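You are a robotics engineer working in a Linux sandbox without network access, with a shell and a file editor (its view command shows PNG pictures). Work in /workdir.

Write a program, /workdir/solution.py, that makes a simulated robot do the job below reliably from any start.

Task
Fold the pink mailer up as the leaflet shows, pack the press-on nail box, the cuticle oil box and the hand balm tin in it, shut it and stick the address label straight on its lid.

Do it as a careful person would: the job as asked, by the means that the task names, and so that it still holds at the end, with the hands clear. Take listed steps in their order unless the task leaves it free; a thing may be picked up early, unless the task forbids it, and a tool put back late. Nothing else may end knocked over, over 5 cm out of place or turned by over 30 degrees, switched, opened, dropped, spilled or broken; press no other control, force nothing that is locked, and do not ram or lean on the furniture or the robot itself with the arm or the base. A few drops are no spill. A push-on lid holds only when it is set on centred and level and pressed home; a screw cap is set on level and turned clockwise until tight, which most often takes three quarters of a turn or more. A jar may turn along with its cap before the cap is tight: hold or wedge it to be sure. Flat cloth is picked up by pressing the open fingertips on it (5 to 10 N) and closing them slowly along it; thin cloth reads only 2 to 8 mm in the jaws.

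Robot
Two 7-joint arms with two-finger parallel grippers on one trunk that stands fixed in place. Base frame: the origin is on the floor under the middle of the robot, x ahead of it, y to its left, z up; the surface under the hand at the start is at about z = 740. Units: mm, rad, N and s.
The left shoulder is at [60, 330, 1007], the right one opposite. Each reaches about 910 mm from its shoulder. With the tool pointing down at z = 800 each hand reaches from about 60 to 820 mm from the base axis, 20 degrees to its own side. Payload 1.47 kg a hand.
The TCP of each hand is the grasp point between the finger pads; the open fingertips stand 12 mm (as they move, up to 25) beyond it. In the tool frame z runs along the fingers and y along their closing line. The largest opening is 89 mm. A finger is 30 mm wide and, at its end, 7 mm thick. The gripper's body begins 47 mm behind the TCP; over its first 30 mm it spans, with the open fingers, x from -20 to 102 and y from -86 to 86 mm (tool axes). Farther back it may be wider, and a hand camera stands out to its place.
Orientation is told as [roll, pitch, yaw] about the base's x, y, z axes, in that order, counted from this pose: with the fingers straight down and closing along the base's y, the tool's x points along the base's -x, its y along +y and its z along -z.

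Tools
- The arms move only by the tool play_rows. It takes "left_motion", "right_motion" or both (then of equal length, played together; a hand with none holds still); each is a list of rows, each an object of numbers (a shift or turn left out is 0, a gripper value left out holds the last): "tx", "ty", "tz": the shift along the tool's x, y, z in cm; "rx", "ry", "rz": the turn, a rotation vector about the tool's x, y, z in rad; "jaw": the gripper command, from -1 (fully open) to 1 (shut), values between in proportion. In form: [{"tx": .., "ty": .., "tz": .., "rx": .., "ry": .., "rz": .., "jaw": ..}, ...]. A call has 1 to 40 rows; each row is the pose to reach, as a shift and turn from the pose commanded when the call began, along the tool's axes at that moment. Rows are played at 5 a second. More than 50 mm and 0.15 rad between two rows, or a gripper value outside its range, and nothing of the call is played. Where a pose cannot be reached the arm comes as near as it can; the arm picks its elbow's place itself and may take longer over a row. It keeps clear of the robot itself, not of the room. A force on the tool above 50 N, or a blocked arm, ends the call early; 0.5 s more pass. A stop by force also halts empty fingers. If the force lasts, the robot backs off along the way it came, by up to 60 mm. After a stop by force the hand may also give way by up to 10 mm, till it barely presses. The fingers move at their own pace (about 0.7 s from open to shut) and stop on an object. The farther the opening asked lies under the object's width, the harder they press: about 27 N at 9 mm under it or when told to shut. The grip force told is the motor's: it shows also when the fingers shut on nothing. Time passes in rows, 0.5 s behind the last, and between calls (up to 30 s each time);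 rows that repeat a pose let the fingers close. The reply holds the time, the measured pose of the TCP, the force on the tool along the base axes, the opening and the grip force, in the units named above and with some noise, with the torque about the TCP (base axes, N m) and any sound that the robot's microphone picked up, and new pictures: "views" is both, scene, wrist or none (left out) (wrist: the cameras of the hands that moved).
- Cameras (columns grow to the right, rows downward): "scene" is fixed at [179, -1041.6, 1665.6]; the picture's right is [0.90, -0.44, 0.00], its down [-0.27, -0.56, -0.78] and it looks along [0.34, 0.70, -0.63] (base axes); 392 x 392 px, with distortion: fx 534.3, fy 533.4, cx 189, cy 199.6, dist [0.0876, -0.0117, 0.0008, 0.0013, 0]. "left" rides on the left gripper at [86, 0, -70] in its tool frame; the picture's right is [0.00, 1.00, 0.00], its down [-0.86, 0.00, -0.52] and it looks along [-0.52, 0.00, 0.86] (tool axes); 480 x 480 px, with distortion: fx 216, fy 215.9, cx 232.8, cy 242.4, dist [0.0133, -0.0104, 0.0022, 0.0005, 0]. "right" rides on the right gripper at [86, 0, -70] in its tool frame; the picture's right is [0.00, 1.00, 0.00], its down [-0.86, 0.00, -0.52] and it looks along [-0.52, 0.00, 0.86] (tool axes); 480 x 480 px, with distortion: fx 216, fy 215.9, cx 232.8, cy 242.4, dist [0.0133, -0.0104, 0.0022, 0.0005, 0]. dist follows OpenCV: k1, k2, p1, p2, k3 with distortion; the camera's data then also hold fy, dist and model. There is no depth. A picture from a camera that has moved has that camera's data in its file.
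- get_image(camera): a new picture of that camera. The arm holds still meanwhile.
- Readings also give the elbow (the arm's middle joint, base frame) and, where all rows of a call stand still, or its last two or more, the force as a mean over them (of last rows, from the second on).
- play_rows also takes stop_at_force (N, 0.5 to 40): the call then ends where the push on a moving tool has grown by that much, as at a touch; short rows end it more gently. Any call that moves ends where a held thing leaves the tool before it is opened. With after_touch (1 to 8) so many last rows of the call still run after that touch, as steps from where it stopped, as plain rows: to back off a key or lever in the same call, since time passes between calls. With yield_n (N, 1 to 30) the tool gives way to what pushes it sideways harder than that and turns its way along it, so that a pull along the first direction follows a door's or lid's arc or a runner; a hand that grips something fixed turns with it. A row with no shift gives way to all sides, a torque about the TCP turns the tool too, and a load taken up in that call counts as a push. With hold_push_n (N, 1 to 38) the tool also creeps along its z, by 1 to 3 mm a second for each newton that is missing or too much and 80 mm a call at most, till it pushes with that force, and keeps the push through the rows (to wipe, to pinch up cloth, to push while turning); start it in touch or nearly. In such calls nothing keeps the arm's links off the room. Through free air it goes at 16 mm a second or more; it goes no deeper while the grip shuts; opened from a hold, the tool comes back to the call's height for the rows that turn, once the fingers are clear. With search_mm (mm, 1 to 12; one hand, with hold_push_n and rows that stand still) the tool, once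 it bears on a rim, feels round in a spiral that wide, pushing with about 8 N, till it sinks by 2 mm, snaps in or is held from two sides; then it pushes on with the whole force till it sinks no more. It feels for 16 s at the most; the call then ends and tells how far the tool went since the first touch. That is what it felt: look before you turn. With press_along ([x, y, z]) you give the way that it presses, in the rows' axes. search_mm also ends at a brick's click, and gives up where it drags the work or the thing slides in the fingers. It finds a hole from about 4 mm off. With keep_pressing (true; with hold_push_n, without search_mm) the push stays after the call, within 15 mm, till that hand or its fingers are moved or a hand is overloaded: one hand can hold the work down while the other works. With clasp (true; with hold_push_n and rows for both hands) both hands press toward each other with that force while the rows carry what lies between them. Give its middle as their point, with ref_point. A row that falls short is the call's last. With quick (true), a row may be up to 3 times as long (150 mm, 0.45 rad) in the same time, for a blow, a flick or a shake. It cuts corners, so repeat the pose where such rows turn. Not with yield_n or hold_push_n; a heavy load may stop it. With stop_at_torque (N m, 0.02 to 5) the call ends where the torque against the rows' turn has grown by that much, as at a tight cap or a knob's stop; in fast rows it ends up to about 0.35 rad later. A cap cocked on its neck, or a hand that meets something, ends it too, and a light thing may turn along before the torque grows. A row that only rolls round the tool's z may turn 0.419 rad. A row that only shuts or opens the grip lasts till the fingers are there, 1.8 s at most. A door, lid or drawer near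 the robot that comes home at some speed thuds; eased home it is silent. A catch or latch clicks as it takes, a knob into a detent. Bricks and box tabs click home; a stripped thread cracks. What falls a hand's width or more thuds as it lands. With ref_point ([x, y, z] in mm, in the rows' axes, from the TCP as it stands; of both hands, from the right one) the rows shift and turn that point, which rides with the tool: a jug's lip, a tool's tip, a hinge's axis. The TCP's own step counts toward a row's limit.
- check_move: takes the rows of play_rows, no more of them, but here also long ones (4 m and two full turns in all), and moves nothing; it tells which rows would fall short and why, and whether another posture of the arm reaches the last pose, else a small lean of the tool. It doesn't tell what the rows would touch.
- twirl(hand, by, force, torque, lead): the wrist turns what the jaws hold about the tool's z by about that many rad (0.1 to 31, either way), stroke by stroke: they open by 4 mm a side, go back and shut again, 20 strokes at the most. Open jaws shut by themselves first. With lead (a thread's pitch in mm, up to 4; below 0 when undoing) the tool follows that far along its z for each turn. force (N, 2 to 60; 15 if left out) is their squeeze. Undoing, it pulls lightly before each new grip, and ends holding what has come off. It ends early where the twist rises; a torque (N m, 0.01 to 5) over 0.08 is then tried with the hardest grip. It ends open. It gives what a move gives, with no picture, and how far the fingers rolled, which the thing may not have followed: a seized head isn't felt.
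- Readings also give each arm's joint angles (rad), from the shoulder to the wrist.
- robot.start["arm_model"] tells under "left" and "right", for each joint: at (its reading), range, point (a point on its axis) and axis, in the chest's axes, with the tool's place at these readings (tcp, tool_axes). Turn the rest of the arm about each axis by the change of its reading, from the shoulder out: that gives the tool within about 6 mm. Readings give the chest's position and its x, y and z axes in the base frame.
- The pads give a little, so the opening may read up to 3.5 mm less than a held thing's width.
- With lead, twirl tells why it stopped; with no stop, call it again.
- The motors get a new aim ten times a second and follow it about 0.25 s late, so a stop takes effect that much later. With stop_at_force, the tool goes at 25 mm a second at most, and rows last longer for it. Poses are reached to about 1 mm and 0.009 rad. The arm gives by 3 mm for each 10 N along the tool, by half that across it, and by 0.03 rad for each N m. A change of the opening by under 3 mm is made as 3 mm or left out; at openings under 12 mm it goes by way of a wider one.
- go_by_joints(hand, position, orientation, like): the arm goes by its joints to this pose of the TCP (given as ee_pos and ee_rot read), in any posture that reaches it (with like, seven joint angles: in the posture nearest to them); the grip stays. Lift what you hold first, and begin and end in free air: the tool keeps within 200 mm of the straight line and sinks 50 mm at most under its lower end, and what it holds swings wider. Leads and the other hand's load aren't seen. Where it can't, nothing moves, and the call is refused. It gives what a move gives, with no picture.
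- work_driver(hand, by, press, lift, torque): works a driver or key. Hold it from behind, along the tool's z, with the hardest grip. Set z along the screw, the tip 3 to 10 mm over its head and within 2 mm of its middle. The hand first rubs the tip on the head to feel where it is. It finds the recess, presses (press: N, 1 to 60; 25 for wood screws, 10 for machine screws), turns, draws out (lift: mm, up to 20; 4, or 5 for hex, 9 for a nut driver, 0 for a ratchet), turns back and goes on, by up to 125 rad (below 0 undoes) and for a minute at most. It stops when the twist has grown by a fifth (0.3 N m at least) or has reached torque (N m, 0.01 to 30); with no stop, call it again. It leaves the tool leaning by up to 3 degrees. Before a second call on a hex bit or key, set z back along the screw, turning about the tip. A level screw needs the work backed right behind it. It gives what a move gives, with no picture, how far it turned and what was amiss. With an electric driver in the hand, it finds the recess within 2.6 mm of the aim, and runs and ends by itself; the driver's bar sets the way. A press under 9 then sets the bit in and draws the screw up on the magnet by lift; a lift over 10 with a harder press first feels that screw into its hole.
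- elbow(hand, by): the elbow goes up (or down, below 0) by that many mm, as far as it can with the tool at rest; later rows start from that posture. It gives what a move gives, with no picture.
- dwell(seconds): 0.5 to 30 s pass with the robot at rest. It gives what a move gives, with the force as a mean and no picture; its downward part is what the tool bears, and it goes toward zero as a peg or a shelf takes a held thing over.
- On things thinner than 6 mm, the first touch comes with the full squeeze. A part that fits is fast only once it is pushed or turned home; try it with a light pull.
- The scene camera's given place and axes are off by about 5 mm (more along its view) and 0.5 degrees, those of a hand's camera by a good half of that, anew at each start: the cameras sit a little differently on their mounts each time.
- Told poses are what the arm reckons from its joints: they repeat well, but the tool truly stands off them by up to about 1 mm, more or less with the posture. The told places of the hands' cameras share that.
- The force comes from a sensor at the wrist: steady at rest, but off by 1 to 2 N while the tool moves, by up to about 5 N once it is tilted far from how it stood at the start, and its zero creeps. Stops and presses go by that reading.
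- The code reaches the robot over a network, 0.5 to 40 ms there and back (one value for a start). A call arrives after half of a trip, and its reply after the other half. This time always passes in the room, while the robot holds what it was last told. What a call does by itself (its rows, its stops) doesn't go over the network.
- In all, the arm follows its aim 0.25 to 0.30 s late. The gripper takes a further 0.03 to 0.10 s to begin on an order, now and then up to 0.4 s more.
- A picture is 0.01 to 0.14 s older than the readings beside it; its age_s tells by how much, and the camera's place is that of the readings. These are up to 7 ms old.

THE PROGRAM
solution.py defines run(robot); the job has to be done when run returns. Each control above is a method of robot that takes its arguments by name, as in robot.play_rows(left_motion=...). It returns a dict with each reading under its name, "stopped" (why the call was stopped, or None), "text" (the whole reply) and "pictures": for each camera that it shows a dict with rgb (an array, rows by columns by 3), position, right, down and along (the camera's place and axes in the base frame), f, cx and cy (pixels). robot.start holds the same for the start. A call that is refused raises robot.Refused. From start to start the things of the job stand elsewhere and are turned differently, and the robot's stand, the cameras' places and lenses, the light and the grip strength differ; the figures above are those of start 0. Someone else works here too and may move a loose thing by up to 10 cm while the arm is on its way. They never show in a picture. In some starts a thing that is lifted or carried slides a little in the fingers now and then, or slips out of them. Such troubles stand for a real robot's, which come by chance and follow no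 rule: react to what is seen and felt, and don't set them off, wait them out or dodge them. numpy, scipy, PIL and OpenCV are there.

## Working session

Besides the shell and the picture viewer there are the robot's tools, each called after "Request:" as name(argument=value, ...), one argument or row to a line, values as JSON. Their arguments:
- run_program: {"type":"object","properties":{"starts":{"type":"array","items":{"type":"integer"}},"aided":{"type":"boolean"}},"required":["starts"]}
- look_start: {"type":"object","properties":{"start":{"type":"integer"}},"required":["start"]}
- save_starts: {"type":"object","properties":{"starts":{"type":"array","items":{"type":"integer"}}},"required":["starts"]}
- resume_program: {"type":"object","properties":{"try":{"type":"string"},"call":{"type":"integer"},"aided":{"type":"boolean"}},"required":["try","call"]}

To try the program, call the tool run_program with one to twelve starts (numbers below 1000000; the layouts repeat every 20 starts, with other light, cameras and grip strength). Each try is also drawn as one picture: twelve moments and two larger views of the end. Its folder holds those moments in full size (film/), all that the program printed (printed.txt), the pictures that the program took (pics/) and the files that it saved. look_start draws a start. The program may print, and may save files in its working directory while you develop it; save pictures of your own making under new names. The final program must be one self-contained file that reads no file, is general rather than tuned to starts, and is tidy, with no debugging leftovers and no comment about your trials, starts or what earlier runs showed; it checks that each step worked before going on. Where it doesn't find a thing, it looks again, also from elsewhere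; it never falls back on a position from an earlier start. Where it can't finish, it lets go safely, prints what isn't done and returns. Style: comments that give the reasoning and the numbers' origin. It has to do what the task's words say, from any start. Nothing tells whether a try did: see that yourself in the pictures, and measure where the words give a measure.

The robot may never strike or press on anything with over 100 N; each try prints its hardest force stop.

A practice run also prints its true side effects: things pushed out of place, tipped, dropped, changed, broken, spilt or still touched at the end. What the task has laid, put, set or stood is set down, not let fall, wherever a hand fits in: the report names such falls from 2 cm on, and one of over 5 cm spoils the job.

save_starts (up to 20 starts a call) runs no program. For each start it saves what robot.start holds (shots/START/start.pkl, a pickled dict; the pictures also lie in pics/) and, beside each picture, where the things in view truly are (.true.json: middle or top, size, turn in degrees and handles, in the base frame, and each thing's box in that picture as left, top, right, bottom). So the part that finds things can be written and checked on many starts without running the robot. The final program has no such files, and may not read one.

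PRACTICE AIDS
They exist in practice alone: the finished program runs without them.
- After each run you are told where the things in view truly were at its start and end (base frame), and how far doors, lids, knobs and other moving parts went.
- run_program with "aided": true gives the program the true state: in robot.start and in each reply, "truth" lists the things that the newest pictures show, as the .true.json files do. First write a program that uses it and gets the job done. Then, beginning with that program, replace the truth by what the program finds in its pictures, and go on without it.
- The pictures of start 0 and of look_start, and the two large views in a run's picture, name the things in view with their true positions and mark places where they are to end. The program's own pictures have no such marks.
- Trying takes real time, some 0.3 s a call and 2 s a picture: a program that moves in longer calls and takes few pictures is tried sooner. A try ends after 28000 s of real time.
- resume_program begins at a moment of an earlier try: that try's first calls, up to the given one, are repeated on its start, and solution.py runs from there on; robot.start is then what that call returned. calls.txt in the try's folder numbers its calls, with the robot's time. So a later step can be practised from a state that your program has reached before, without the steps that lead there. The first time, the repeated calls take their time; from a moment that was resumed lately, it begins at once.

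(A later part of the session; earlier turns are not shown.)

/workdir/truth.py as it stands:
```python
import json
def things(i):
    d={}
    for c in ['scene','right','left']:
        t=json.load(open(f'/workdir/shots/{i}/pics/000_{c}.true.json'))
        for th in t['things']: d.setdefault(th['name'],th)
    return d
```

```bash
cd /workdir; cat src/b_vision.py; cat src/c_models.py; cat src/z_dev.py; cat dv.py
```

```text
# ---------------------------------------------------------------- seeing
# Everything is found the same way. A model, a dict of numbers that `shape` turns into flat faces,
# is laid over the hand cameras' pictures: first coarsely by its colour, then to a fraction of a
# pixel by its outline against the wooden table.

class Colour(NamedTuple):
    """A range of hue in degrees with the least saturation; no hue at all stands for white."""
    low: Optional[float] = None
    high: Optional[float] = None
    saturation: float = 0.0


WOOD, WHITE = Colour(18, 37, 0.3), Colour()
PINK, PURPLE = Colour(-18, 17, 0.16), Colour(-110, -35, 0.22)
YELLOW, TEAL = Colour(36, 60, 0.52), Colour(135, 200, 0.2)


class View:
    """One picture of a hand camera. `mount` is that camera's shift (mm) and turn (degrees) from
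    its told place, in its own axes; all views of one camera share the array."""

    def __init__(self, picture, mount):
        self.camera, self.mount = picture, mount
        self.position = np.asarray(picture["position"], float)
        self.axes = np.array([picture["right"], picture["down"], picture["along"]], float)
        self.rgb = cv2.GaussianBlur(np.asarray(picture["rgb"], np.float32), (0, 0), 0.7)
        r, g, b = self.rgb.transpose(2, 0, 1)
        self.chroma = r - (g + b) / 2 + 0.866j * (g - b)
        self.hue = np.degrees(np.angle(self.chroma))
        self.value = self.rgb.max(2)
        self.saturation = 1 - self.rgb.min(2) / np.maximum(self.value, 1)

    def mask(self, colour):
        if colour.low is None:
            return (self.saturation < 0.24) & (self.value > 0.62 * np.percentile(self.value, 99.5))
        return (((self.hue - colour.low) % 360 < colour.high - colour.low)
                & (self.saturation > colour.saturation) & (self.value > 50))

    def contrast(self, colour, region):
        """A picture that is low on the thing and high beside it. For a coloured thing it is the
        part of each pixel's colour across the thing's own hue: zero on the thing, on its grey cut
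        edges and under glare, whatever the light."""
        if colour.low is None:
            return -self.rgb[..., 2]
        own = np.angle(self.chroma[region].sum())
        return (self.chroma * np.exp(-1j * own)).imag * np.sign(np.sin(np.radians(28) - own))

    def project(self, points):
        q = (points - self.position) @ self.axes.T
        q = q @ cv2.Rodrigues(np.radians(self.mount[3:]))[0].T + self.mount[:3]
        x, y = (q[:, :2] / np.maximum(q[:, 2:], 15)).T
        k1, k2, p1, p2, k3 = self.camera["dist"]
        r2 = np.minimum(x * x + y * y, 2.5)              # the lens formula holds only in the picture
        radial = 1 + r2 * (k1 + r2 * (k2 + r2 * k3))
        xc, yc = np.clip(x, -1.3, 1.3), np.clip(y, -1.3, 1.3)
        xd = x * radial + 2 * p1 * xc * yc + p2 * (r2 + 2 * xc * xc)
        yd = y * radial + 2 * p2 * xc * yc + p1 * (r2 + 2 * yc * yc)
        f = self.camera["f"]
        return np.c_[f * xd + self.camera["cx"], self.camera.get("fy", f) * yd + self.camera["cy"]]

    def on_plane(self, image, centre, height, half, cell):
        """`image` as it lies on a level plane: rows along x, columns along y, 0 where unseen."""
        steps = np.arange(-half, half + 1) * cell
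        x, y = np.meshgrid(centre[0] + steps, centre[1] + steps, indexing="ij")
        points = np.c_[x.ravel(), y.ravel(), np.full(x.size, height)]
        return sample(image, self.project(points).reshape(*x.shape, 2))

    def silhouette(self, faces):
        mask = np.zeros(self.value.shape, np.uint8)
        for face in faces:
            cv2.fillPoly(mask, [np.round(self.project(face) * 16).astype(np.int32)], 1, shift=4)
        return mask


def sample(image, pixels):
    pixels = pixels.astype(np.float32)
    return cv2.remap(image.astype(np.float32), pixels[..., 0], pixels[..., 1], cv2.INTER_LINEAR)


def search(views, shape, model, colour, height, span, yaws, cell=3.0):
    """Slide and turn the model over the plane at `height`. Returns the best model and its score:
    1 if the colour fills its silhouette and there is none around it."""
    centre, best = (model["x"], model["y"]), (-1.0, model)
    corners = np.vstack(shape(model))
    own = int((np.hypot(*(corners[:, :2] - centre).T).max() + 25) / cell)
    half = own + int(span / cell)
    seen = sum(view.on_plane(view.mask(colour) * 1.0 - view.mask(WOOD) * ~view.mask(colour),
                             centre, height, half, cell) for view in views) / len(views)
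    eye = views[0].position
    for yaw in yaws:
        inside = np.zeros((2 * own + 1, 2 * own + 1), np.uint8)
        for face in shape({**model, "yaw": yaw}):
            flat = eye + (face - eye) * ((height - eye[2]) / np.minimum(face[:, 2:] - eye[2], -20))
            cv2.fillPoly(inside, [np.round((flat[:, :2] - centre) / cell + own)[:, ::-1].astype(np.int32)], 1)
        ring = cv2.dilate(inside, np.ones((9, 9), np.uint8)) - inside
        weights = (inside / inside.sum() - ring / ring.sum()).astype(np.float32) / 2
        _, score, _, (j, i) = cv2.minMaxLoc(cv2.matchTemplate(seen, weights, cv2.TM_CCORR))
        if score > best[0]:
            best = score, {**model, "yaw": yaw, "x": centre[0] + (i + own - half) * cell,
                           "y": centre[1] + (j + own - half) * cell}
    return best[1], best[0]


def edge_points(faces, spacing):
    """Points along all edges, as a matrix that makes them from the corners, and one for the edges."""
    rows, first = [], 0
    for face in faces:
        for i, length in enumerate(np.linalg.norm(np.roll(face, -1, 0) - face, axis=1)):
            n = int(length / spacing + 0.7)
            rows += [(first + i, first + (i + 1) % len(face), (k + 0.5) / n) for k in range(n)]
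        first += len(face)
    a, b, t = np.array(rows).T
    start, end = np.eye(first)[a.astype(int)], np.eye(first)[b.astype(int)]
    return start + (end - start) * t[:, None], end - start


def find_outline(view, faces, mix, edges, colour, reach):
    """Look up to `reach` pixels to both sides of the model's outline for the true one. Returns which
    edge points have a match, the outward normals and the matches in the picture."""
    corners = np.vstack(faces)
    points = mix @ corners
    pixels = view.project(points)
    along = view.project(points + 0.01 * edges @ corners) - pixels
    normals = along[:, ::-1] * (1, -1) / np.maximum(np.linalg.norm(along, axis=1), 1e-9)[:, None]
    silhouette, own = view.silhouette(faces), view.mask(colour)
    cover = sample(silhouette, pixels[:, None] + vec(-1.8, 1.8)[:, None] * normals[:, None])
    normals *= np.where(cover[:, :1] > cover[:, 1:], 1, -1)
    margin = reach + 5
    chosen = np.flatnonzero((np.abs(cover[:, 0] - cover[:, 1]) > 0.8) & (pixels.min(1) > margin)
                            & (pixels.max(1) < len(own) - margin))
    if not len(chosen) or not (own & (silhouette > 0)).any():
        return chosen[:0], normals[:0], pixels[:0]
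    steps = np.arange(-reach - 6, reach + 6.1, 0.5)
    lines = pixels[chosen, None] + steps[:, None] * normals[chosen, None]
    level = sample(view.contrast(colour, own & (silhouette > 0)), lines)
    inner = sample(own, lines) > 0.5
    outer = sample(~own if colour.low is None else view.mask(WOOD) & ~own, lines) > 0.5

    def beside(a, by):
        return a[:, 12 + by:len(steps) - 12 + by]

    # An edge has the thing within 6 pixels on one side and the table on the other. The fingers and
    # the other hand are neither, so what they hide drops out.
    rise = (beside(level, 2) - beside(level, -2)) * (beside(outer, 5) & beside(outer, 8)
                                                     & (beside(inner, -5) | beside(inner, -11)))
    peak = rise.argmax(1)
    near = np.take_along_axis(np.gradient(level, axis=1), peak[:, None] + np.arange(8, 17), 1)
    near = np.maximum(near - 0.25 * near.max(1, keepdims=True), 0) + 1e-9
    offset = steps[peak + 12] + near @ np.arange(-4, 5) / near.sum(1) / 2
    found = rise.max(1) > 3
    chosen = chosen[found]
    return chosen, normals[chosen], pixels[chosen] + offset[found, None] * normals[chosen]


def fit(views, shape, model, free, colour, mounts=(), spacing=6.0, reaches=(10, 6, 3, 2, 2)):
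    """Fit the numbers named in `free` (name: how far off it may be), and the given camera mounts,
    to the outline. Returns the model and the length of outline, in mm a view, that agrees with it."""
    names = list(free)
    spread = np.r_[list(free.values()), [3, 3, 3, 0.35, 0.35, 0.35] * len(mounts)]
    prior = np.r_[[model[name] for name in names], np.zeros(6 * len(mounts))]
    x = np.concatenate([prior[:len(names)], *mounts])

    def applied(x):
        for mount, values in zip(mounts, x[len(names):].reshape(-1, 6)):
            mount[:] = values
        return {**model, **dict(zip(names, x))}

    def misses(x):
        corners = np.vstack(shape(applied(x)))
        return np.concatenate([((view.project(mix[chosen] @ corners) - pixels) * normals).sum(1)
                               for view, (chosen, normals, pixels) in zip(views, matches)])

    mix, edges = edge_points(shape(model), spacing)
    for reach in reaches:
        faces = shape(applied(x))
        matches = [find_outline(view, faces, mix, edges, colour, reach) for view in views]
        miss = misses(x)
        slopes = np.array([(misses(x + 0.01 * row) - miss) / 0.01 for row in np.eye(len(x))]).T
        step = np.zeros(len(x))
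        for scale in np.linspace(reach, 0.2 * reach + 0.2, 6):
            # Neighbouring points share their errors, so each counts as if 2 pixels uncertain.
            weights = 0.25 / (1 + ((miss + slopes @ step) / scale) ** 2)
            step = -np.linalg.solve(slopes.T * weights @ slopes + np.diag(spread ** -2.0),
                                    slopes.T @ (weights * miss) + (x - prior) / spread ** 2)
        x = x + step
    agreeing = (np.abs(misses(x)) < 1.0).sum()
    return applied(x), agreeing * spacing / len(views)


# ---------------------------------------------------------------- the things
# The mailer's frame: origin on the table under the middle of its floor, u to the right, v towards
# the lid, w up. Sizes are those of the flat blank; creases turn about the middle of the card.

CARD = 2.6
MID = CARD / 2
WALL_V, BACK_V, LID_V = 59.0, 118.0, 232.0       # creases: front and back wall, lid, tuck flap
EAR_U, WING_U = 94.8, 87.5                       # creases of the ears and of the lid's wings
OUTER_U, TOP_U, INNER_U = 98.2, 157.4, 164.0     # the three creases of a double side wall
FRONT, BACK = -1, 1                              # the sign of v at that end

EAR = [(EAR_U, 61.2), (146, 61.2), (149, 64), (149, 99.5), (124, 113), (EAR_U, 115.5)]
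WING = [(WING_U, 120), (100, 124), (114, 134), (126, 149), (135, 168), (135, 207), (WING_U, 224)]
FLAP = [(82, LID_V), (82, 268), (77, 279), (66, 284)]
FLAT = {"front": 0.0, "back": 0.0, "lid": 0.0, "flap": 0.0,
        **{(part, side): 0.0 for part in ("front ear", "back ear", "outer", "top", "inner", "wing")
           for side in NAME}}


def frame_of(model):
    return Frame((model["x"], model["y"], model["z"]), model["yaw"])


def mailer_shape(model):
    """Both faces of every panel, for a model with the mailer's place and its creases' angles."""
    faces = []

    def panel(parent, axis, through, deg, outline):
        R, point = rot(axis, deg), vec(*through, MID)
        placed = parent[0] @ R, parent[0] @ (point - R @ point) + parent[1]
        faces.extend(np.c_[outline, np.full(len(outline), w)] @ placed[0].T + placed[1] for w in (0, CARD))
        return placed

    def strip(u0, u1, v0, v1):
        return np.array([(u0, v0), (u1, v0), (u1, v1), (u0, v1)], float)

    frame = frame_of(model)
    floor = panel((frame.R, frame.origin), Z, (0, 0), 0, strip(-OUTER_U, OUTER_U, -WALL_V, WALL_V))
    front = panel(floor, -X, (0, -WALL_V), model["front"], strip(-EAR_U, EAR_U, -117.6, -WALL_V))
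    back = panel(floor, X, (0, WALL_V), model["back"], strip(-EAR_U, EAR_U, WALL_V, BACK_V))
    lid = panel(back, X, (0, BACK_V), model["lid"], strip(-WING_U, WING_U, BACK_V, LID_V))
    panel(lid, X, (0, LID_V), model["flap"], np.r_[FLAP, FLAP[::-1] * vec(-1, 1)])
    for s in NAME:
        up, mirror = -s * Y, vec(s, 1)
        outer = panel(floor, up, (s * OUTER_U, 0), model["outer", s], strip(OUTER_U, TOP_U, -59, 59) * mirror)
        top = panel(outer, up, (s * TOP_U, 0), model["top", s], strip(TOP_U, INNER_U, -55.5, 55.5) * mirror)
        panel(top, up, (s * INNER_U, 0), model["inner", s], strip(INNER_U, 220, -54, 54) * mirror)
        panel(front, up, (s * EAR_U, 0), model["front ear", s], EAR * vec(s, -1))
        panel(back, up, (s * EAR_U, 0), model["back ear", s], EAR * mirror)
        panel(lid, up, (s * WING_U, 0), model["wing", s], WING * mirror)
    return faces


# ---- development only
import pickle
np.set_printoptions(precision=1, suppress=True, linewidth=170)
class Logged:
    def __init__(s, r):
        s.r = r; s.start = r.start; s.Refused = r.Refused; s.n = 0; s.truth = {t['name']: t for t in r.start.get('truth', [])}; s.f = open('log.txt', 'w')
    def __getattr__(s, name):
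        def call(**kw):
            out = getattr(s.r, name)(**kw); s.n += 1
            s.fresh = {t['name']: t for t in out.get('truth', [])}; s.truth.update(s.fresh)
            notes = [l[:230] for l in out['text'].split('\n') if not l.startswith(('time', 'left_', 'right_', 'chest', 'left joints allow', 'right joints allow', 'stops so far', 'taken'))]
            s.f.write('#%d %s t=%s %s %s %s\n' % (s.n, name, out.get('time'), {k[0]: len(v) for k, v in kw.items() if k.endswith('motion')}, {k: v for k, v in kw.items() if not k.endswith('motion') and k != 'press_along'}, ('!! ' + ' | '.join(notes)) if notes else ''))
            if 'left_ee_pos' in out:
                for h in ('left', 'right'):
                    s.f.write('      %s p %s F %s w %.1f q %s\n' % (h[0], np.array(out[h + '_ee_pos']), np.array(out[h + '_force']).round().astype(int), out[h + '_grip_width'], np.degrees(out[h + '_joint angles']).round().astype(int)))
            s.f.flush()
            return out
        return call
_run = run
def run(robot):
    global DEV
    DEV = Logged(robot); _run(DEV)
import glob, json, pickle, time
for _f in sorted(glob.glob('/workdir/src/[a-y]_*.py')): exec(open(_f).read())
np.set_printoptions(precision=2, suppress=True, linewidth=170)
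from truth import things
def pic(path):
    c = json.load(open(path.replace('.png', '.json'))); c['rgb'] = cv2.imread(path)[:, :, ::-1].copy(); return c
def overlay(view, faces, colour, scale=2, spacing=6):
    im = cv2.resize(np.ascontiguousarray(np.asarray(view.camera['rgb'])[:, :, ::-1]), None, fx=scale, fy=scale, interpolation=cv2.INTER_CUBIC)
    mix, edges = edge_points(faces, spacing)
    ch, n, px = find_outline(view, faces, mix, edges, colour, 3)
    for f in faces: cv2.polylines(im, [np.round(((view.project(f) + .5) * scale - .5) * 16).astype(np.int32)], True, (255, 0, 0), 1, cv2.LINE_AA, 4)
    m = ((view.project(mix[ch] @ np.vstack(faces)) - px) * n).sum(1)
    for p, e in zip(px, m): cv2.circle(im, tuple(np.round((p + .5) * scale - .5).astype(int)), 2, (0, 255, 0) if abs(e) < 1 else (0, 0, 255), -1)
    return im
```

```bash
cd /workdir; cat lib0.py; cat m_fw.py
```

```text
import numpy as np, cv2, json, pickle, re
from scipy.spatial.transform import Rotation as Rot
np.set_printoptions(precision=1, suppress=True, linewidth=160)
R0 = np.diag([-1.0, 1.0, -1.0])
def rot(axis, deg):
    a = np.array(axis, float); return Rot.from_rotvec(a / np.linalg.norm(a) * np.radians(deg)).as_matrix()
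def rpy2R(r): return Rot.from_euler('xyz', r).as_matrix() @ R0
def R2rpy(R): return Rot.from_matrix(R @ R0.T).as_euler('xyz')
def jaw_of(w): return float(np.clip(1 - 2 * w / 89.0, -1, 1))
class Bot:
    def __init__(s, robot):
        s.r = robot; s.last = robot.start
        s.cmd = {h: s.meas(h) for h in ('left', 'right')}
    def meas(s, h): return np.array(s.last[h + '_ee_pos'], float), rpy2R(s.last[h + '_ee_rot'])
    def force(s, h): return np.array(s.last[h + '_force'], float)
    def play(s, paths, **kw):
        """paths: hand -> list of (p, R, width or None), one per row"""
        paths = s.split(paths)
        n = len(next(iter(paths.values())))
        for i in range(0, n, 40):
            args = {}
            for h, path in paths.items():
                p0, Q0 = s.cmd[h]; rows = []
                for p, Q, w in path[i:i + 40]:
                    t = Q0.T @ (p - p0) / 10; rv = Rot.from_matrix(Q0.T @ Q).as_rotvec()
                    row = dict(zip(('tx', 'ty', 'tz', 'rx', 'ry', 'rz'), map(float, np.r_[t, rv])))
                    if w is not None: row['jaw'] = jaw_of(w)
                    rows.append(row)
                args[h + '_motion'] = rows
            k = dict(kw)
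            if i + 40 < n: k.pop('views', None)
            q0 = {h: s.last[h + '_joint angles'] for h in paths}
            s.last = s.r.play_rows(**args, **k)
            with open('paths.pkl', 'ab') as f: pickle.dump({h: (q0[h], s.cmd[h], paths[h][i:i + 40], s.last[h + '_joint angles'], bool(s.last['stopped'])) for h in paths}, f)
            for h, path in paths.items():
                s.cmd[h] = s.meas(h) if s.last['stopped'] or 'short by' in s.last['text'] else path[i:i + 40][-1][:2]
            for h in ('left', 'right'):
                if np.linalg.norm(s.force(h)) < 3 and np.linalg.norm(s.meas(h)[0] - s.cmd[h][0]) > 2.5: s.cmd[h] = s.meas(h)
            with open('log.txt', 'a') as f:
                f.write('t=%.1f %s rows=%d %s\n' % (s.last['time'], list(paths), len(rows), [l for l in s.last['text'].split('\n') if not l.startswith(('time', 'left_', 'right_', 'chest'))]))
                for h in ('left', 'right'):
                    p, Q = s.meas(h); pc, Qc = s.cmd[h]
                    f.write('    %s p %s err %s rerr %s F %s q %s\n' % (h, p, p - pc, np.degrees(Rot.from_matrix(Q @ Qc.T).as_rotvec()), s.force(h), np.degrees(s.last[h + '_joint angles']).round(0)))
            if short(s.last) and 'changed by as much as was asked' not in short(s.last) and 'held thing left' not in short(s.last): print('   !', short(s.last))
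            if s.last['stopped'] and 'held thing left' in s.last['stopped'] and not kw.get('strict'):
                k = int(re.search(r'stopped in row (\d+)', s.last['text']).group(1))
                return s.play({h: p[i + k - 1:] for h, p in paths.items()}, **kw)
            if s.last['stopped']: break
        return s.last
    def split(s, paths):
        out = {h: [] for h in paths}; prev = {h: s.cmd[h] for h in paths}
        for i in range(len(next(iter(paths.values())))):
            rv = {h: Rot.from_matrix(prev[h][1].T @ paths[h][i][1]).as_rotvec() for h in paths}
            n = max(max(1, int(np.ceil(max(np.linalg.norm(paths[h][i][0] - prev[h][0]) / 48, np.linalg.norm(rv[h]) / 0.145)))) for h in paths)
            for h in paths:
                p, Q, w = paths[h][i]; p0, Q0 = prev[h][:2]
                out[h] += [(p0 + (p - p0) * (k + 1) / n, Q0 @ Rot.from_rotvec(rv[h] * (k + 1) / n).as_matrix(), w) for k in range(n)]
                prev[h] = paths[h][i]
        return out
    def go(s, left=None, right=None, step=40, turn=0.13, n=1, **kw):
        goals = {h: g for h, g in (('left', left), ('right', right)) if g is not None}
        for h, g in goals.items():
            p0, Q0 = s.cmd[h]
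            Q = Q0 if g[1] is None else g[1]
            n = max(n, int(np.ceil(np.linalg.norm(np.array(g[0]) - p0) / step)), int(np.ceil(Rot.from_matrix(Q0.T @ Q).magnitude() / turn)))
        paths = {}
        for h, g in goals.items():
            p0, Q0 = s.cmd[h]; Q = Q0 if g[1] is None else g[1]
            rv = Rot.from_matrix(Q0.T @ Q).as_rotvec()
            w = g[2] if len(g) > 2 else None
            paths[h] = [(p0 + (np.array(g[0], float) - p0) * (i + 1) / n, Q0 @ Rot.from_rotvec(rv * (i + 1) / n).as_matrix(), w) for i in range(n)]
        return s.play(paths, **kw)
    def press(s, h, n, d=(0, 0, -1), rows=6, keep=True):
        p, Q = s.cmd[h]
        s.last = s.r.play_rows(**{h + '_motion': [{}] * rows}, hold_push_n=n, press_along=list(map(float, Q.T @ np.array(d, float))), keep_pressing=keep)
        if short(s.last): print('   !', short(s.last))
        s.cmd[h] = s.meas(h)
    def rep(s, tag='', hands=('left', 'right')):
        for h in hands:
            p, Q = s.meas(h); pc, Qc = s.cmd[h]
            print(tag, h, 't=%.1f' % s.last['time'], 'p', p, 'err', p - pc, 'rerr', np.degrees(Rot.from_matrix(Q @ Qc.T).as_rotvec()), 'F', s.force(h), 'w', s.last[h + '_grip_width'], 'q', np.degrees(s.last[h + '_joint angles']).round(0))
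X, Y, Z = np.eye(3)
def tipz(w): return 25.0 - 58.8 + np.sqrt(58.8 ** 2 - (w / 2 - 8) ** 2)
def short(r):
    ls = [l for l in r['text'].split('\n') if not l.startswith(('time', 'left_', 'right_', 'chest', 'left joints allow', 'right joints allow', 'stops so far'))]
    return ' | '.join(l[:170] for l in ls)
def angles(r):
    return ' '.join('%s=%.0f' % (''.join(w[0] for w in t['name'].split()[2:]).upper(), t['now']) for t in sorted(r.get('truth', []), key=lambda t: t['name']) if 'now' in t)
PIV = {'right outer wall': (98.2, 0), 'left outer wall': (-98.2, 0), 'front wall': (0, -59), 'back wall': (0, 59)}
def truth_frame(r):
    d = {t['name']: t for t in r['truth']}
    m = d['pink mailer']; a = np.radians(m['yaw']); c = np.array(m['centre'][:2] + [740.0])
    return c, rot(Z, m['yaw'])
def unit(a): a = np.array(a, float); return a / np.linalg.norm(a)
def aim(z, x):
    z = unit(z); x = unit(np.array(x, float) - z * (z @ np.array(x, float))); return np.c_[x, np.cross(z, x), z]
def swing_twist(h, Q):
    z = Q[:, 2]; ax = np.cross(-Z, z); s = np.linalg.norm(ax)
    sw = ax / s * np.arctan2(s, -z[2]) if s > 1e-9 else np.zeros(3)
    T = Rot.from_rotvec(-sw).as_matrix() @ Q @ R0.T; yaw = np.degrees(np.arctan2(T[1, 0], T[0, 0]))
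    lo = -25 if h == 'left' else -300
    return sw, (yaw - lo) % 360 + lo
def T(tip, Q, w, off=(0, 0)):
    return np.array(tip, float) - Q @ np.array([off[0], off[1], tipz(w)]), Q, w
def fly(b, step=45, **goals):
    kw = {k: goals.pop(k) for k in list(goals) if k not in ('left', 'right')}
    st = {}; n = 1
    for h, g in goals.items():
        p0, Q0 = b.cmd[h]; s0, y0 = swing_twist(h, Q0); s1, y1 = swing_twist(h, g[1]); st[h] = p0, s0, y0, s1, y1
        n = max(n, int(np.ceil(np.linalg.norm(g[0] - p0) / step)), int(np.ceil(np.hypot(np.linalg.norm(s1 - s0), np.radians(y1 - y0)) / 0.135)))
    paths = {}
    for h, g in goals.items():
        p0, s0, y0, s1, y1 = st[h]
        paths[h] = [(p0 + (g[0] - p0) * t, Rot.from_rotvec(s0 + (s1 - s0) * t).as_matrix() @ rot(Z, y0 + (y1 - y0) * t) @ R0, g[2]) for t in np.arange(1, n + 1) / n]
    return b.play(paths, **kw)
def up(g, d): return (g[0] + (Z * d if np.isscalar(d) else d),) + tuple(g[1:])
def back(g, d): return (g[0] - g[1][:, 2] * d,) + tuple(g[1:])
def wide(g, w): return (g[0], g[1], w)
class Fr:
    def __init__(s, c, M): s.c, s.M = np.array(c, float), M
    def __call__(s, g): return (s.c + s.M @ g[0], s.M @ g[1], g[2])
    def pt(s, *p): return s.c + s.M @ np.array(p, float)
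def state(b, tag=''):
    r = b.last; d = {t['name']: t for t in r['truth']}; m = d.get('pink mailer')
    print(tag, m and '(%d %d %d %d %d)' % (*m['centre'], m['yaw'], m['tilt']), ' '.join(a for a in angles(r).split() if abs(int(a.split('=')[1])) > 1), 'F', b.force('left').round().astype(int), b.force('right').round().astype(int), 'w', r['left_grip_width'], r['right_grip_width'])
def chk(b, h, poses):
    p0, Q0 = b.cmd[h]; rows = []
    for p, Q, w in poses:
        rows.append(dict(zip(('tx', 'ty', 'tz', 'rx', 'ry', 'rz'), map(float, np.r_[Q0.T @ (p - p0) / 10, Rot.from_matrix(Q0.T @ Q).as_rotvec()]))))
    return b.r.check_move(**{h + '_motion': rows})
def fwgrip(th, u=-40, r=29, roll=0, w=0, side=-1):
    d = np.array([0, -np.cos(np.radians(th)), np.sin(np.radians(th))])
    Q = aim(-(d * np.cos(np.radians(roll)) + side * X * np.sin(np.radians(roll))), side * X)
    return (np.array([u, -59, 1.3]) + d * r - Q[:, 2] * 24.4, Q, w)
def cs(a): return np.cos(np.radians(a)), np.sin(np.radians(a))
def lerp_rows(keys, n):
    keys = np.array(keys, float); out = [keys[0]]
    for a, b in zip(keys, keys[1:]): out += [a + (b - a) * (i + 1) / n for i in range(n)]
    return out
def earpose(e, s, f, w=26, r=34, lean=0):
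    c, sn = cs(e); h = 1.3 + max(15 * abs(sn) + 6 * abs(c), 8 * abs(sn) + 12.6 * abs(c))
    return T([s * (94.8 + r * c + h * sn), f * (59 - r * sn + h * c), w], aim(-Z, s * X), 0)
ROLL = [(206, 9.5, 45, 0), (182, 54, 45, 0), (144, 81, 45, 0), (114.6, 81, 52, 25), (94, 68.5, 52, 46), (81.7, 54, 35, 47), (80.4, 40.3, 20, 41), (85.5, 27.8, 8, 28), (90.7, 21.8, 3, 18), (94.8, 18.4, 0, 6)]
def sidepose(k, s, v=-20):
    u, w, lam, op = k
    return T([s * u, v, w], aim([-s * cs(lam)[1], 0, -cs(lam)[0]], -Y), op)
def prep(b):
    E = 381
    F = Fr(*truth_frame(b.last))
    Q = aim(-Z, -Y)
    fly(b, left=(np.array([430, 250, 950.]), rot(Z, 270) @ R0, 89), right=up(F(T([0, 30, 3], Q, 70)), 60))
    b.go(right=F(T([0, 30, 5], Q, 70)))
    b.press('right', 15, keep=False)
    p, Qr = b.cmd['right']; tgt = np.array([E + 70 + 30, F.c[1], p[2]])
    b.go(right=(tgt, rot(Z, -7) @ R0), step=8, hold_push_n=15); b.cmd['right'] = b.meas('right')
    g = up(b.cmd['right'], 30)
    b.go(right=g); b.go(right=g, views='scene')
    return Fr(*truth_frame(b.last))
def fwfork(th, lean, w, side, u=40, roll=25, depth=28):
    """edge of FW (at angle th) lies on the lower pad, depth behind the tip; tool at angle lean"""
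    Q = fwgrip(lean, roll=roll, side=side)[1]; c, s = cs(th); cl, sl = cs(lean)
    edge = np.array([side * u, -59 - 58.6 * c, 1.3 + 58.6 * s]); d = np.array([0, -cl, sl]); n = np.array([0, sl, cl])
    tip = edge - d * depth + n * max(0, w / 2 - 1.3)
    return tip - Q[:, 2] * tipz(w), Q, w
def moved(g, F, D):
    """pose g (base frame) carried by the rigid motion D=(R, pivot, shift) given in frame F"""
    R, piv, sh = D; Rw = F.M @ R @ F.M.T; c = F.pt(*piv)
    return c + Rw @ (g[0] - c) + F.M @ np.array(sh, float), Rw @ g[1], 0
def about(g, axis, pt, deg):
    R = rot(axis, deg); pt = np.array(pt, float); return pt + R @ (g[0] - pt), R @ g[1], g[2]
def drag(b, h, xc, yc):
    for k in range(2):
        F = Fr(*truth_frame(b.last)); yaw = np.degrees(np.arctan2(F.M[1, 0], F.M[0, 0]))
        if np.hypot(F.c[0] - xc, F.c[1] - yc) < 8 and abs(yaw + 90) < 4: break
        g = F(T([0, 30, 5], aim(-Z, X if h == 'right' else -X), 70))
        fly(b, **{h: up(g, 40)}); b.go(**{h: g}); b.press(h, 15, keep=False)
        p, Q = b.cmd[h]; R = rot(Z, (-90 - yaw) * 1.3); tgt = np.array([xc, yc, 740]) + R @ (p - F.c); tgt = p + (tgt - p) * 1.07; tgt[2] = p[2]
        b.go(**{h: (tgt, R @ Q)}, step=8, hold_push_n=15); b.cmd[h] = b.meas(h)
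        g = up(b.cmd[h], 30)
        b.go(**{h: g}); b.go(**{h: g}, views='scene'); state(b, 'dragged')
    return Fr(*truth_frame(b.last))
TIPPTS = np.array([[x, y, z] for x, y, z in ((15, 6, 0), (8, 12.6, -7.5)) for x in (x, -x) for y in (y, -y)])
def earp(e, s, f, wall, lean, r=34, h=22, fwd=0):
    """shut fingers against the outer face of the ear (angle e) of the wall f (angle wall)"""
    cw, sw = cs(wall); d = np.array([0, f * cw, sw]); n = np.array([0, -f * sw, cw]); c, sn = cs(e)
    t = s * X * c + n * sn; m = s * X * sn - n * c
    Q = aim(-unit(Z + s * X * np.tan(np.radians(lean)) - Y * np.tan(np.radians(fwd))), -Y)
    p = np.array([s * 94.8, f * 59, 1.3]) + d * h + t * r + m * (1.3 + (-(TIPPTS @ Q.T) @ m).max())
    return T(p, Q, 0)
def mv(g, F, axis, pt, deg):
    return about(g, F.M @ np.array(axis, float), F.pt(*pt), deg)
def ears(b, s, B, F, bw):
    EF = lambda e: F(earp(e, s, -1, 90, 15))
    EB = lambda e: F(earp(e, s, 1, bw, np.interp(e, [45, 100], [40, 15]), r=np.interp(e, [0, 60], [42, 34]), h=np.interp(e, [0, 60], [22, 18]), fwd=np.interp(e, [45, 100], [0, 10 + max(0, bw - 65)])))
    fly(b, **{B: up(EF(-20), 70)}); b.go(**{B: EF(-20)})
    b.play({B: [EF(e) for e in list(range(-10, 171, 12)) + [170] + list(range(150, 69, -20))]}); b.go(**{B: up(b.cmd[B], 60)}, views='scene'); state(b, 'front ear')
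    g = up(EB(-15), F.M @ np.array([s * 32, 0, 25]))
    b.go(**{B: up(g, F.M @ np.array([0, -60, 30]))}); b.go(**{B: g}); b.go(**{B: EB(-15)}, views='scene'); state(b, 'behind')
    b.play({B: [EB(e) for e in list(range(-10, 171, 12)) + [170]]}, views='both'); state(b, 'back ear over')
    b.play({B: [EB(e) for e in list(range(150, 69, -20))]}); b.go(**{B: up(b.cmd[B], F.M @ np.array([s * 30, -30, 60]))}, views='both'); state(b, 'back ear')
def k2(b, s, B, F):
    Q = aim(rot(X, 2) @ np.array([-s * 0.15, 0, -1]), s * X)
    K = lambda v, w: F(T([s * 96, v, w], Q, 60))
    fly(b, **{B: K(28, 90)}); b.go(**{B: K(28, 66)}); b.press(B, 5, keep=False); state(b, 'k2 touch')
    p, Qm = b.cmd[B]
    b.go(**{B: (p + F.M @ np.array([0, -30, -6]), Qm)}, n=12, hold_push_n=6, views='both'); state(b, 'k2 dragged'); b.cmd[B] = b.meas(B)
    b.press(B, 14); state(b, 'k2 pressed'); print(F.M.T @ (b.meas(B)[0] + b.meas(B)[1][:, 2] * tipz(60) - F.c))
def k1(b, s, A, F):
    Q = aim([0, 0.12, -1], -Y)
    fly(b, **{A: F(T([s * 97, 0, 90], Q, 30))}); b.go(**{A: F(T([s * 97, 0, 9], Q, 30))})
    b.go(**{A: F(T([s * 94.8, 0, 9], Q, 0))}, n=6, views='both'); state(b, 'k1')
def roll(b, s, B, A, F, v=-15):
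    g0 = b.cmd[A] + (0,)
    P = lambda k: F(sidepose(k, s, v))
    fly(b, **{B: P((262, 90, 45, 0))})
    b.go(**{B: P((262, 60, 45, 0)), A: mv(g0, F, -s * Y, (-s * 98, 0, 0), 5.5)})
    b.go(**{B: P((226, 9.5, 45, 0))}, views='scene'); state(b, 'tilted')
    b.go(**{B: P(ROLL[0])}); b.go(**{A: g0}); state(b, 'under')
    keys = ROLL[:7] + [(84, 33, 10, 31), (85, 24, 4, 29), (86, 16, 0, 30)]
    for k0, k1 in zip(keys, keys[1:]):
        b.play({B: [P(k) for k in lerp_rows([k0, k1], 4)[1:]]})
    state(b, 'rolled')
    for u in (89.8, 94.8):
        b.play({B: [P((u, 14, 0, 0))] * 8}, views='wrist'); state(b, 'pinch')
        b.play({B: [P((u, 14, 0, 36))] * 4}, views='wrist'); state(b, 'open')
def thing(b, name):
    t = {t['name']: t for t in b.r.start['truth']}; t.update({t['name']: t for t in b.last['truth']}); return t[name]
def pick(b, h, name, width, height, turn=0, lean=8):
    t = thing(b, name); c = np.array(t['centre'], float); yaw = (t['yaw'] - 170) % 180 + 170 if 'tin' not in name else 270
    if yaw > 325: yaw -= 180
    Q = rot(Z, yaw) @ rot(Y, -lean) @ R0
    g = T([c[0], c[1], 740 + height - 10], Q, width)
    fly(b, **{h: wide(up(g, 250), width + 24)}); b.go(**{h: wide(g, width + 24)}); b.go(**{h: wide(g, width - 4)}, n=5, views='wrist')
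    print(name, b.last[h + '_grip_width'], b.last[h + '_finger_force'])
    b.go(**{h: wide(up(g, 250), None)})
def place(b, h, F, u, v, width, height, turn=0, lean=8, slide=0):
    Q = rot(Z, turn) @ aim(rot(X, lean) @ -Z, -Y)
    g = wide(F(T([u, v, 2.6 + height - 10], Q, width)), None)
    fly(b, **{h: up(g, Z * 250 - F.M[:, 1] * 20)}); b.go(**{h: up(g, Z * 70 - F.M[:, 1] * 5)}); b.go(**{h: up(g, 8)})
    if slide:
        b.go(**{h: up(g, 2)}); g = up(g, F.M[:, 0] * slide); b.go(**{h: up(g, 2)}, step=8)
    b.go(**{h: up(g, -3)}, n=4, stop_at_force=3); print('down', F.M.T @ (b.meas(h)[0] - g[0]), b.force(h))
    b.go(**{h: b.cmd[h] + (width + 6,)}, n=4, views='wrist'); b.go(**{h: up(b.cmd[h], 70)}); b.go(**{h: up(b.cmd[h], Z * 180 - F.M[:, 1] * 20)}, views='both')
def goods(b, F):
    for t in b.last['truth']:
        if 'mailer' not in t['name'] and 'centre' in t: print('   ', t['name'], F.M.T @ (np.array(t['centre']) - F.c), t['yaw'], t['tilt'])
LV, LW = 61.5, 60.3
def sideQ(s, lean=45): return aim([-s * cs(lean)[1], 0, -cs(lean)[0]], s * X)
def wingp(e, s, r=32, w=128):
    c, sn = cs(e); t = s * X * c - Y * sn; m = s * X * sn + Y * c; Q = sideQ(s)
    return T(np.array([s * 87.5, LV, w]) + t * r + m * (1.3 + (-(TIPPTS @ Q.T) @ m).max()), Q, 0)
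def wing(b, s, h, F, top=160):
    W = lambda e: F(wingp(e, s))
    fly(b, **{h: up(W(-25), F.M @ np.array([s * 60, 0, 60]))}); b.go(**{h: W(-25)})
    b.play({h: [W(e) for e in list(range(-10, top, 12)) + [top, top]]}, views='both'); state(b, 'wing over')
    b.play({h: [W(e) for e in range(top - 20, 59, -20)]}); b.go(**{h: up(b.cmd[h], F.M @ np.array([s * 50, 0, 50]))}, views='both'); state(b, 'wing')
def jaws(front, rear, w, Q, u=0):
    return T([u, (front + rear) / 2, w], Q, rear - front)
def flapfold(b, h, s, F, top=160):
    Q = aim(-Z, s * X); K = np.array([s * 10, LV + 0.5, LW + 114])
    def P(e, r=34):
        c, sn = cs(e); t = np.array([0, -sn, c]); m = np.array([0, c, sn])
        return F(T(K + t * r + m * (1.3 + (-(TIPPTS @ Q.T) @ m).max()), Q, 0))
    fly(b, **{h: up(P(-20), 50)}); b.go(**{h: P(-20)})
    b.play({h: [P(e) for e in list(range(-10, top + 1, 10)) + [top]]}, views="both"); state(b, "flap")
    b.play({h: [P(e) for e in range(top - 20, 39, -20)]}); b.go(**{h: up(b.cmd[h], 30)}, views='both'); state(b, 'flap rest')
def flappinch(b, h, s, F):
    K = np.array([s * 10, LV + 0.5, LW + 114])
    def P(e, tilt, gap, r=32):
        Q = aim(rot(X, -tilt) @ -Z, s * X); c, sn = cs(e); y = rot(X, -tilt) @ Y
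        front = K + np.array([0, -sn, c]) * r + 1.3 * np.array([0, c, sn])
        w = (K + Y * gap - front) @ y if tilt == 0 else (K[1] + gap - front[1]) / y[1]
        return F(T(front + y * w / 2, Q, w))
    fly(b, **{h: up(P(70, 25, 15), 30)}); b.go(**{h: P(70, 25, 15)})
    b.play({h: [P(e, np.interp(e, [100, 150], [25, 0]), np.interp(e, [100, 150], [15, 4])) for e in range(80, 161, 8)]}, views='both'); state(b, 'pinch1')
    g = F(T(K + [0, -1.5, -30], aim(-Z, s * X), 0))
    b.go(**{h: g}, n=5, views='both'); state(b, 'pinch2')
def cage(al, s, out=0):
    Q = aim(-Z, s * X); c, sn = cs(al); K = np.array([59.5 - 114 * c, LW + 114 * sn]); a = np.interp(al, [30, 90], [50, 28])
    rear = K + a * np.array([c, -sn]) + 1.3 * np.array([sn, c])
    return jaws(K[0] - 4 - out, rear[0], rear[1], Q, s * 10)
def wingpinch(b, h, s, F, w=122):
    K = np.array([s * 87.5, LV, w])
    def P(e, tilt, gap, r=26):
        Q = rot(Z, s * tilt) @ sideQ(s); c, sn = cs(e); y = rot(Z, s * tilt) @ Y; m = s * X * sn + Y * c
        front = K + (s * X * c - Y * sn) * r + m * (1.3 + 15 * abs(Q[:, 0] @ m))
        o = (K[1] + gap - front[1]) / y[1]
        return F(T(front + y * o / 2, Q, o))
    fly(b, **{h: back(P(65, 25, 18), 70)}); b.go(**{h: P(65, 25, 18)})
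    b.play({h: [P(e, np.interp(e, [100, 150], [25, 0]), np.interp(e, [100, 150], [18, 4])) for e in range(72, 161, 8)]}, views='both'); state(b, 'pinch1')
    g = F(T(K + [-s * 24, -2, 0], sideQ(s), 0))
    b.go(**{h: g}, n=5, views='both'); state(b, 'pinch2')
    return lambda: (b.play({h: [P(e, 0, 8) for e in range(160, 59, -20)]}), b.go(**{h: back(b.cmd[h], 60)}))
def cage2(al, tf, s, r=34, out=0):
    c, sn = cs(al); K = np.array([s * 10, 59.5 - 114 * c, LW + 114 * sn]); tilt = max(0, al - tf / 2) * 0.7
    Q = aim(rot(X, -tilt) @ -Z, s * X); y = rot(X, -tilt) @ Y; cf, sf = cs(al - tf)
    front = K + r * np.array([0, -cf, sf]) + 1.3 * np.array([0, sf, cf]) - Y * out
    n = np.array([0, sn, c]); o = (1.3 - (front - K) @ n) / (y @ n)
    return T(front + y * o / 2, Q, o)
def byj(b, h, g, like=None):
    kw = {} if like is None else {'like': [float(x) for x in np.radians(like)]}
    b.last = b.r.go_by_joints(hand=h, position=[float(x) for x in g[0]], orientation=[float(x) for x in R2rpy(g[1])], **kw); b.cmd[h] = b.meas(h)
def lab(b, tag=''):
    t = thing(b, 'address label'); f = thing(b, 'label feeder'); print(tag, 'L', t['centre'], t['tilt'], t['foot_top_z'], 'Fd', f['centre'], f['tilt'], 'F', b.force('right').round(), 'T', np.array(b.last['right_ft_torque']) * 10, b.last['right_grip_width'])
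```

```bash
cd /workdir; for n in 027 028 031 032 033; do echo "=== $n"; awk '/^def run\(/{c++} c==1{print} /^# ---- dev|^_run/{if(c==1) exit}' runs/${n}_start0/solution.py | head -70; done
```

```text
=== 027
def run(robot):
    b = Bot(robot); s = 1; B, A = 'right', 'left'; E = 381
    Qp = lambda sd: aim([-0.4 * sd, -0.35, -1], sd * X)
    fly(b, left=(np.array([480, 250, 950.]), rot(Z, 270) @ R0, 89))
    F = drag(b, B, E + 90, truth_frame(b.last)[0][1])
    G = lambda th, lean=None, w=0, d=26: F(fwfork(th, th if lean is None else lean, w, -s, roll=20, depth=d))
    fly(b, **{B: up(F(T([60 * s, 20, 3], Qp(s), 0)), 40), A: up(G(0, 60, 89, 18), 60)})
    b.go(**{B: F(T([60 * s, 20, 12], Qp(s), 0))}); b.press(B, 20)
    b.go(**{A: back(up(G(0, 60, 89, 18), -8), 35)}); b.go(**{A: up(G(0, 60, 89, 18), -8)}); state(b, 'before')
    b.play({A: [G(t, 60, 89, 18 + t / 8) for t in range(0, 61, 5)]}, views='scene'); state(b, 'carried')
    b.play({A: [G(60, 60, w) for w in (80, 70, 60, 50, 40, 30, 22, 15, 8, 0, 0, 0)]}, views='both'); state(b, 'gripped')
    b.play({A: [G(t) for t in range(65, 91, 5)]}); state(b, 'up')
    b.go(**{B: up(b.cmd[B], 40)}, views='scene'); state(b, 'B up')
    F1 = Fr(*truth_frame(b.last)); g0 = b.cmd[A]
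    # grip pose in the mailer frame, FW upright
    gm = (F1.M.T @ (g0[0] - F1.c), F1.M.T @ g0[1], 0)
    F = Fr([400, F1.c[1], 740], rot(Z, -90))
    H = lambda be, fw, dz=0: up(F(about(about(gm, -X, (0, -59, 1.3), fw - 90), -X, (0, 59, 1.3), be)), dz)
    b.go(**{A: H(0, 90, 1), B: up(F(T([60 * s, 90, 3], Qp(s), 0)), 40)}, step=20, views='scene'); state(b, 'shifted')
    b.go(**{B: F(T([60 * s, 90, 12], Qp(s), 0))}); b.press(B, 20); state(b, 'pressed')
    b.play({A: [H(t, 90 - t) for t in range(5, 51, 5)]}, views='scene'); state(b, '50')
    b.play({A: [H(t, 90 - t) for t in range(55, 101, 5)]}, views='scene'); state(b, '100')
    b.go(**{B: back(b.cmd[B], 30)}); b.go(**{B: up(b.cmd[B], np.array([0, -150 * s, 100]))}, views='scene'); state(b, 'B off')
    fw = lambda t: -10 - 15 * (t - 100) / 45
    for t in range(115, 146, 15):
        b.play({A: [H(k, fw(k), -1.5) for k in (t - 10, t - 5, t, t)]}, views='scene'); state(b, str(t))
    b.play({A: [H(k, fw(k), (145 - k) / 6) for k in range(140, 99, -5)]}, views='scene'); state(b, '100')
    b.play({A: [H(k, -10, 8) for k in range(95, 69, -5)]}, views='scene'); state(b, '70')
    b.play({A: [H(k, 90 - k * 100 / 70, k / 9) for k in range(65, -1, -5)]}, views='both'); state(b, 'down')
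=== 028
def run(robot):
    b = Bot(robot); s = 1; B, A = 'right', 'left'
    gm = fwfork(90, 90, 0, -s, roll=20, depth=26); gm = up(gm, 2)
    F = Fr([400, -111, 740], rot(Z, -90))
    H = lambda be, fw, dz=0: up(F(about(about(gm, -X, (0, -59, 1.3), fw - 90), -X, (0, 59, 1.3), be)), dz)
    fw = lambda t: -10 - 15 * (t - 100) / 45
    print(b.cmd[A][0], H(145, -25)[0])
    fly(b, right=(np.array([450, -400, 1000.]), b.cmd[B][1], 0), views='scene'); state(b, 'away')
    b.last = robot.dwell(seconds=20)
    b.play({A: [H(k, fw(k), (145 - k) / 6) for k in range(140, 99, -5)]}, views='scene'); state(b, '100')
    F = Fr([460, -111, 740], rot(Z, -90))
    b.play({A: [H(k, -10, 8) for k in range(95, 79, -5)]}, views='scene'); state(b, '80')
    b.play({A: [H(k, 90 - k * 100 / 80, k / 10) for k in range(75, -1, -5)]}, views='both'); state(b, 'down')
    for k in range(3):
        b.last = robot.dwell(seconds=10); b.play({A: [H(0, 90)]}, views='scene'); state(b, 'wait')
=== 031
def run(robot):
    b = Bot(robot); s = 1; B, A = 'right', 'left'
    b.go(**{A: up(b.cmd[A], np.array([-15, 38, 2])) + (0,)}, n=4, views='scene'); state(b)
    F = Fr(*truth_frame(b.last))
    ears(b, s, B, F, 65)
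    k2(b, s, B, F)
    b.go(**{A: b.cmd[A] + (25,)}, n=4); b.go(**{A: back(b.cmd[A], 60)}, views='both'); state(b, 'released')
    F = Fr(*truth_frame(b.last))
    ears(b, -s, A, F, 90)
    F = Fr(*truth_frame(b.last))
    k1(b, -s, A, F)
    b.go(**{B: up(b.cmd[B], F.M @ np.array([10, 0, 40]))}, views='both'); state(b, 'k2 off')
=== 032
def run(robot):
    b = Bot(robot); s = 1
    F = Fr(*truth_frame(b.last))
    G = lambda w: F(fwfork(90, 90, 0, 1, roll=20, depth=26))[:2] + (w,)
    fly(b, right=back(G(30), 60)); b.go(right=G(30)); b.go(right=G(0), n=5); state(b, 'both')
    b.go(left=b.cmd['left'] + (25,), n=4); b.go(left=back(b.cmd['left'], 60))
    b.go(right=up(b.cmd['right'], np.array([0, -35, 0])) + (0,), n=3, views='scene'); state(b, 'swapped')
    F = Fr(*truth_frame(b.last))
    ears(b, -1, 'left', F, 65)
    k2(b, -1, 'left', F)
    b.go(right=b.cmd['right'] + (25,), n=4); b.go(right=back(b.cmd['right'], 60), views='both'); state(b, 'released')
    k1(b, 1, 'right', F)
    b.go(left=up(b.cmd['left'], F.M @ np.array([-10, 0, 40])), views='both'); state(b, 'k2 off')
    roll(b, -1, 'left', 'right', F)
=== 033
def run(robot):
    b = Bot(robot)
    F = Fr(*truth_frame(b.last))
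    P = lambda k: F(sidepose(k, -1, -15))
    b.go(left=P((94.8, 100, 0, 30))); b.go(left=P((94.8, 20, 0, 30))); b.go(left=P((94.8, 20, 0, 0)), n=5); state(b, 'grip')
    b.go(right=b.cmd['right'] + (30,), n=4); b.go(right=up(b.cmd['right'], 85)); state(b, 'right off')
    b.go(left=up(b.cmd['left'], np.array([10, 110, 1])) + (0,), step=20); b.go(left=up(b.cmd['left'], -1) + (0,), views='scene'); state(b, 'shifted')
    F = Fr(*truth_frame(b.last))
    roll(b, 1, 'right', 'left', F)
    b.go(left=b.cmd['left'] + (30,), n=4); b.go(left=up(b.cmd['left'], 120), right=up(b.cmd['right'], 120), views='both'); state(b, 'free')
```

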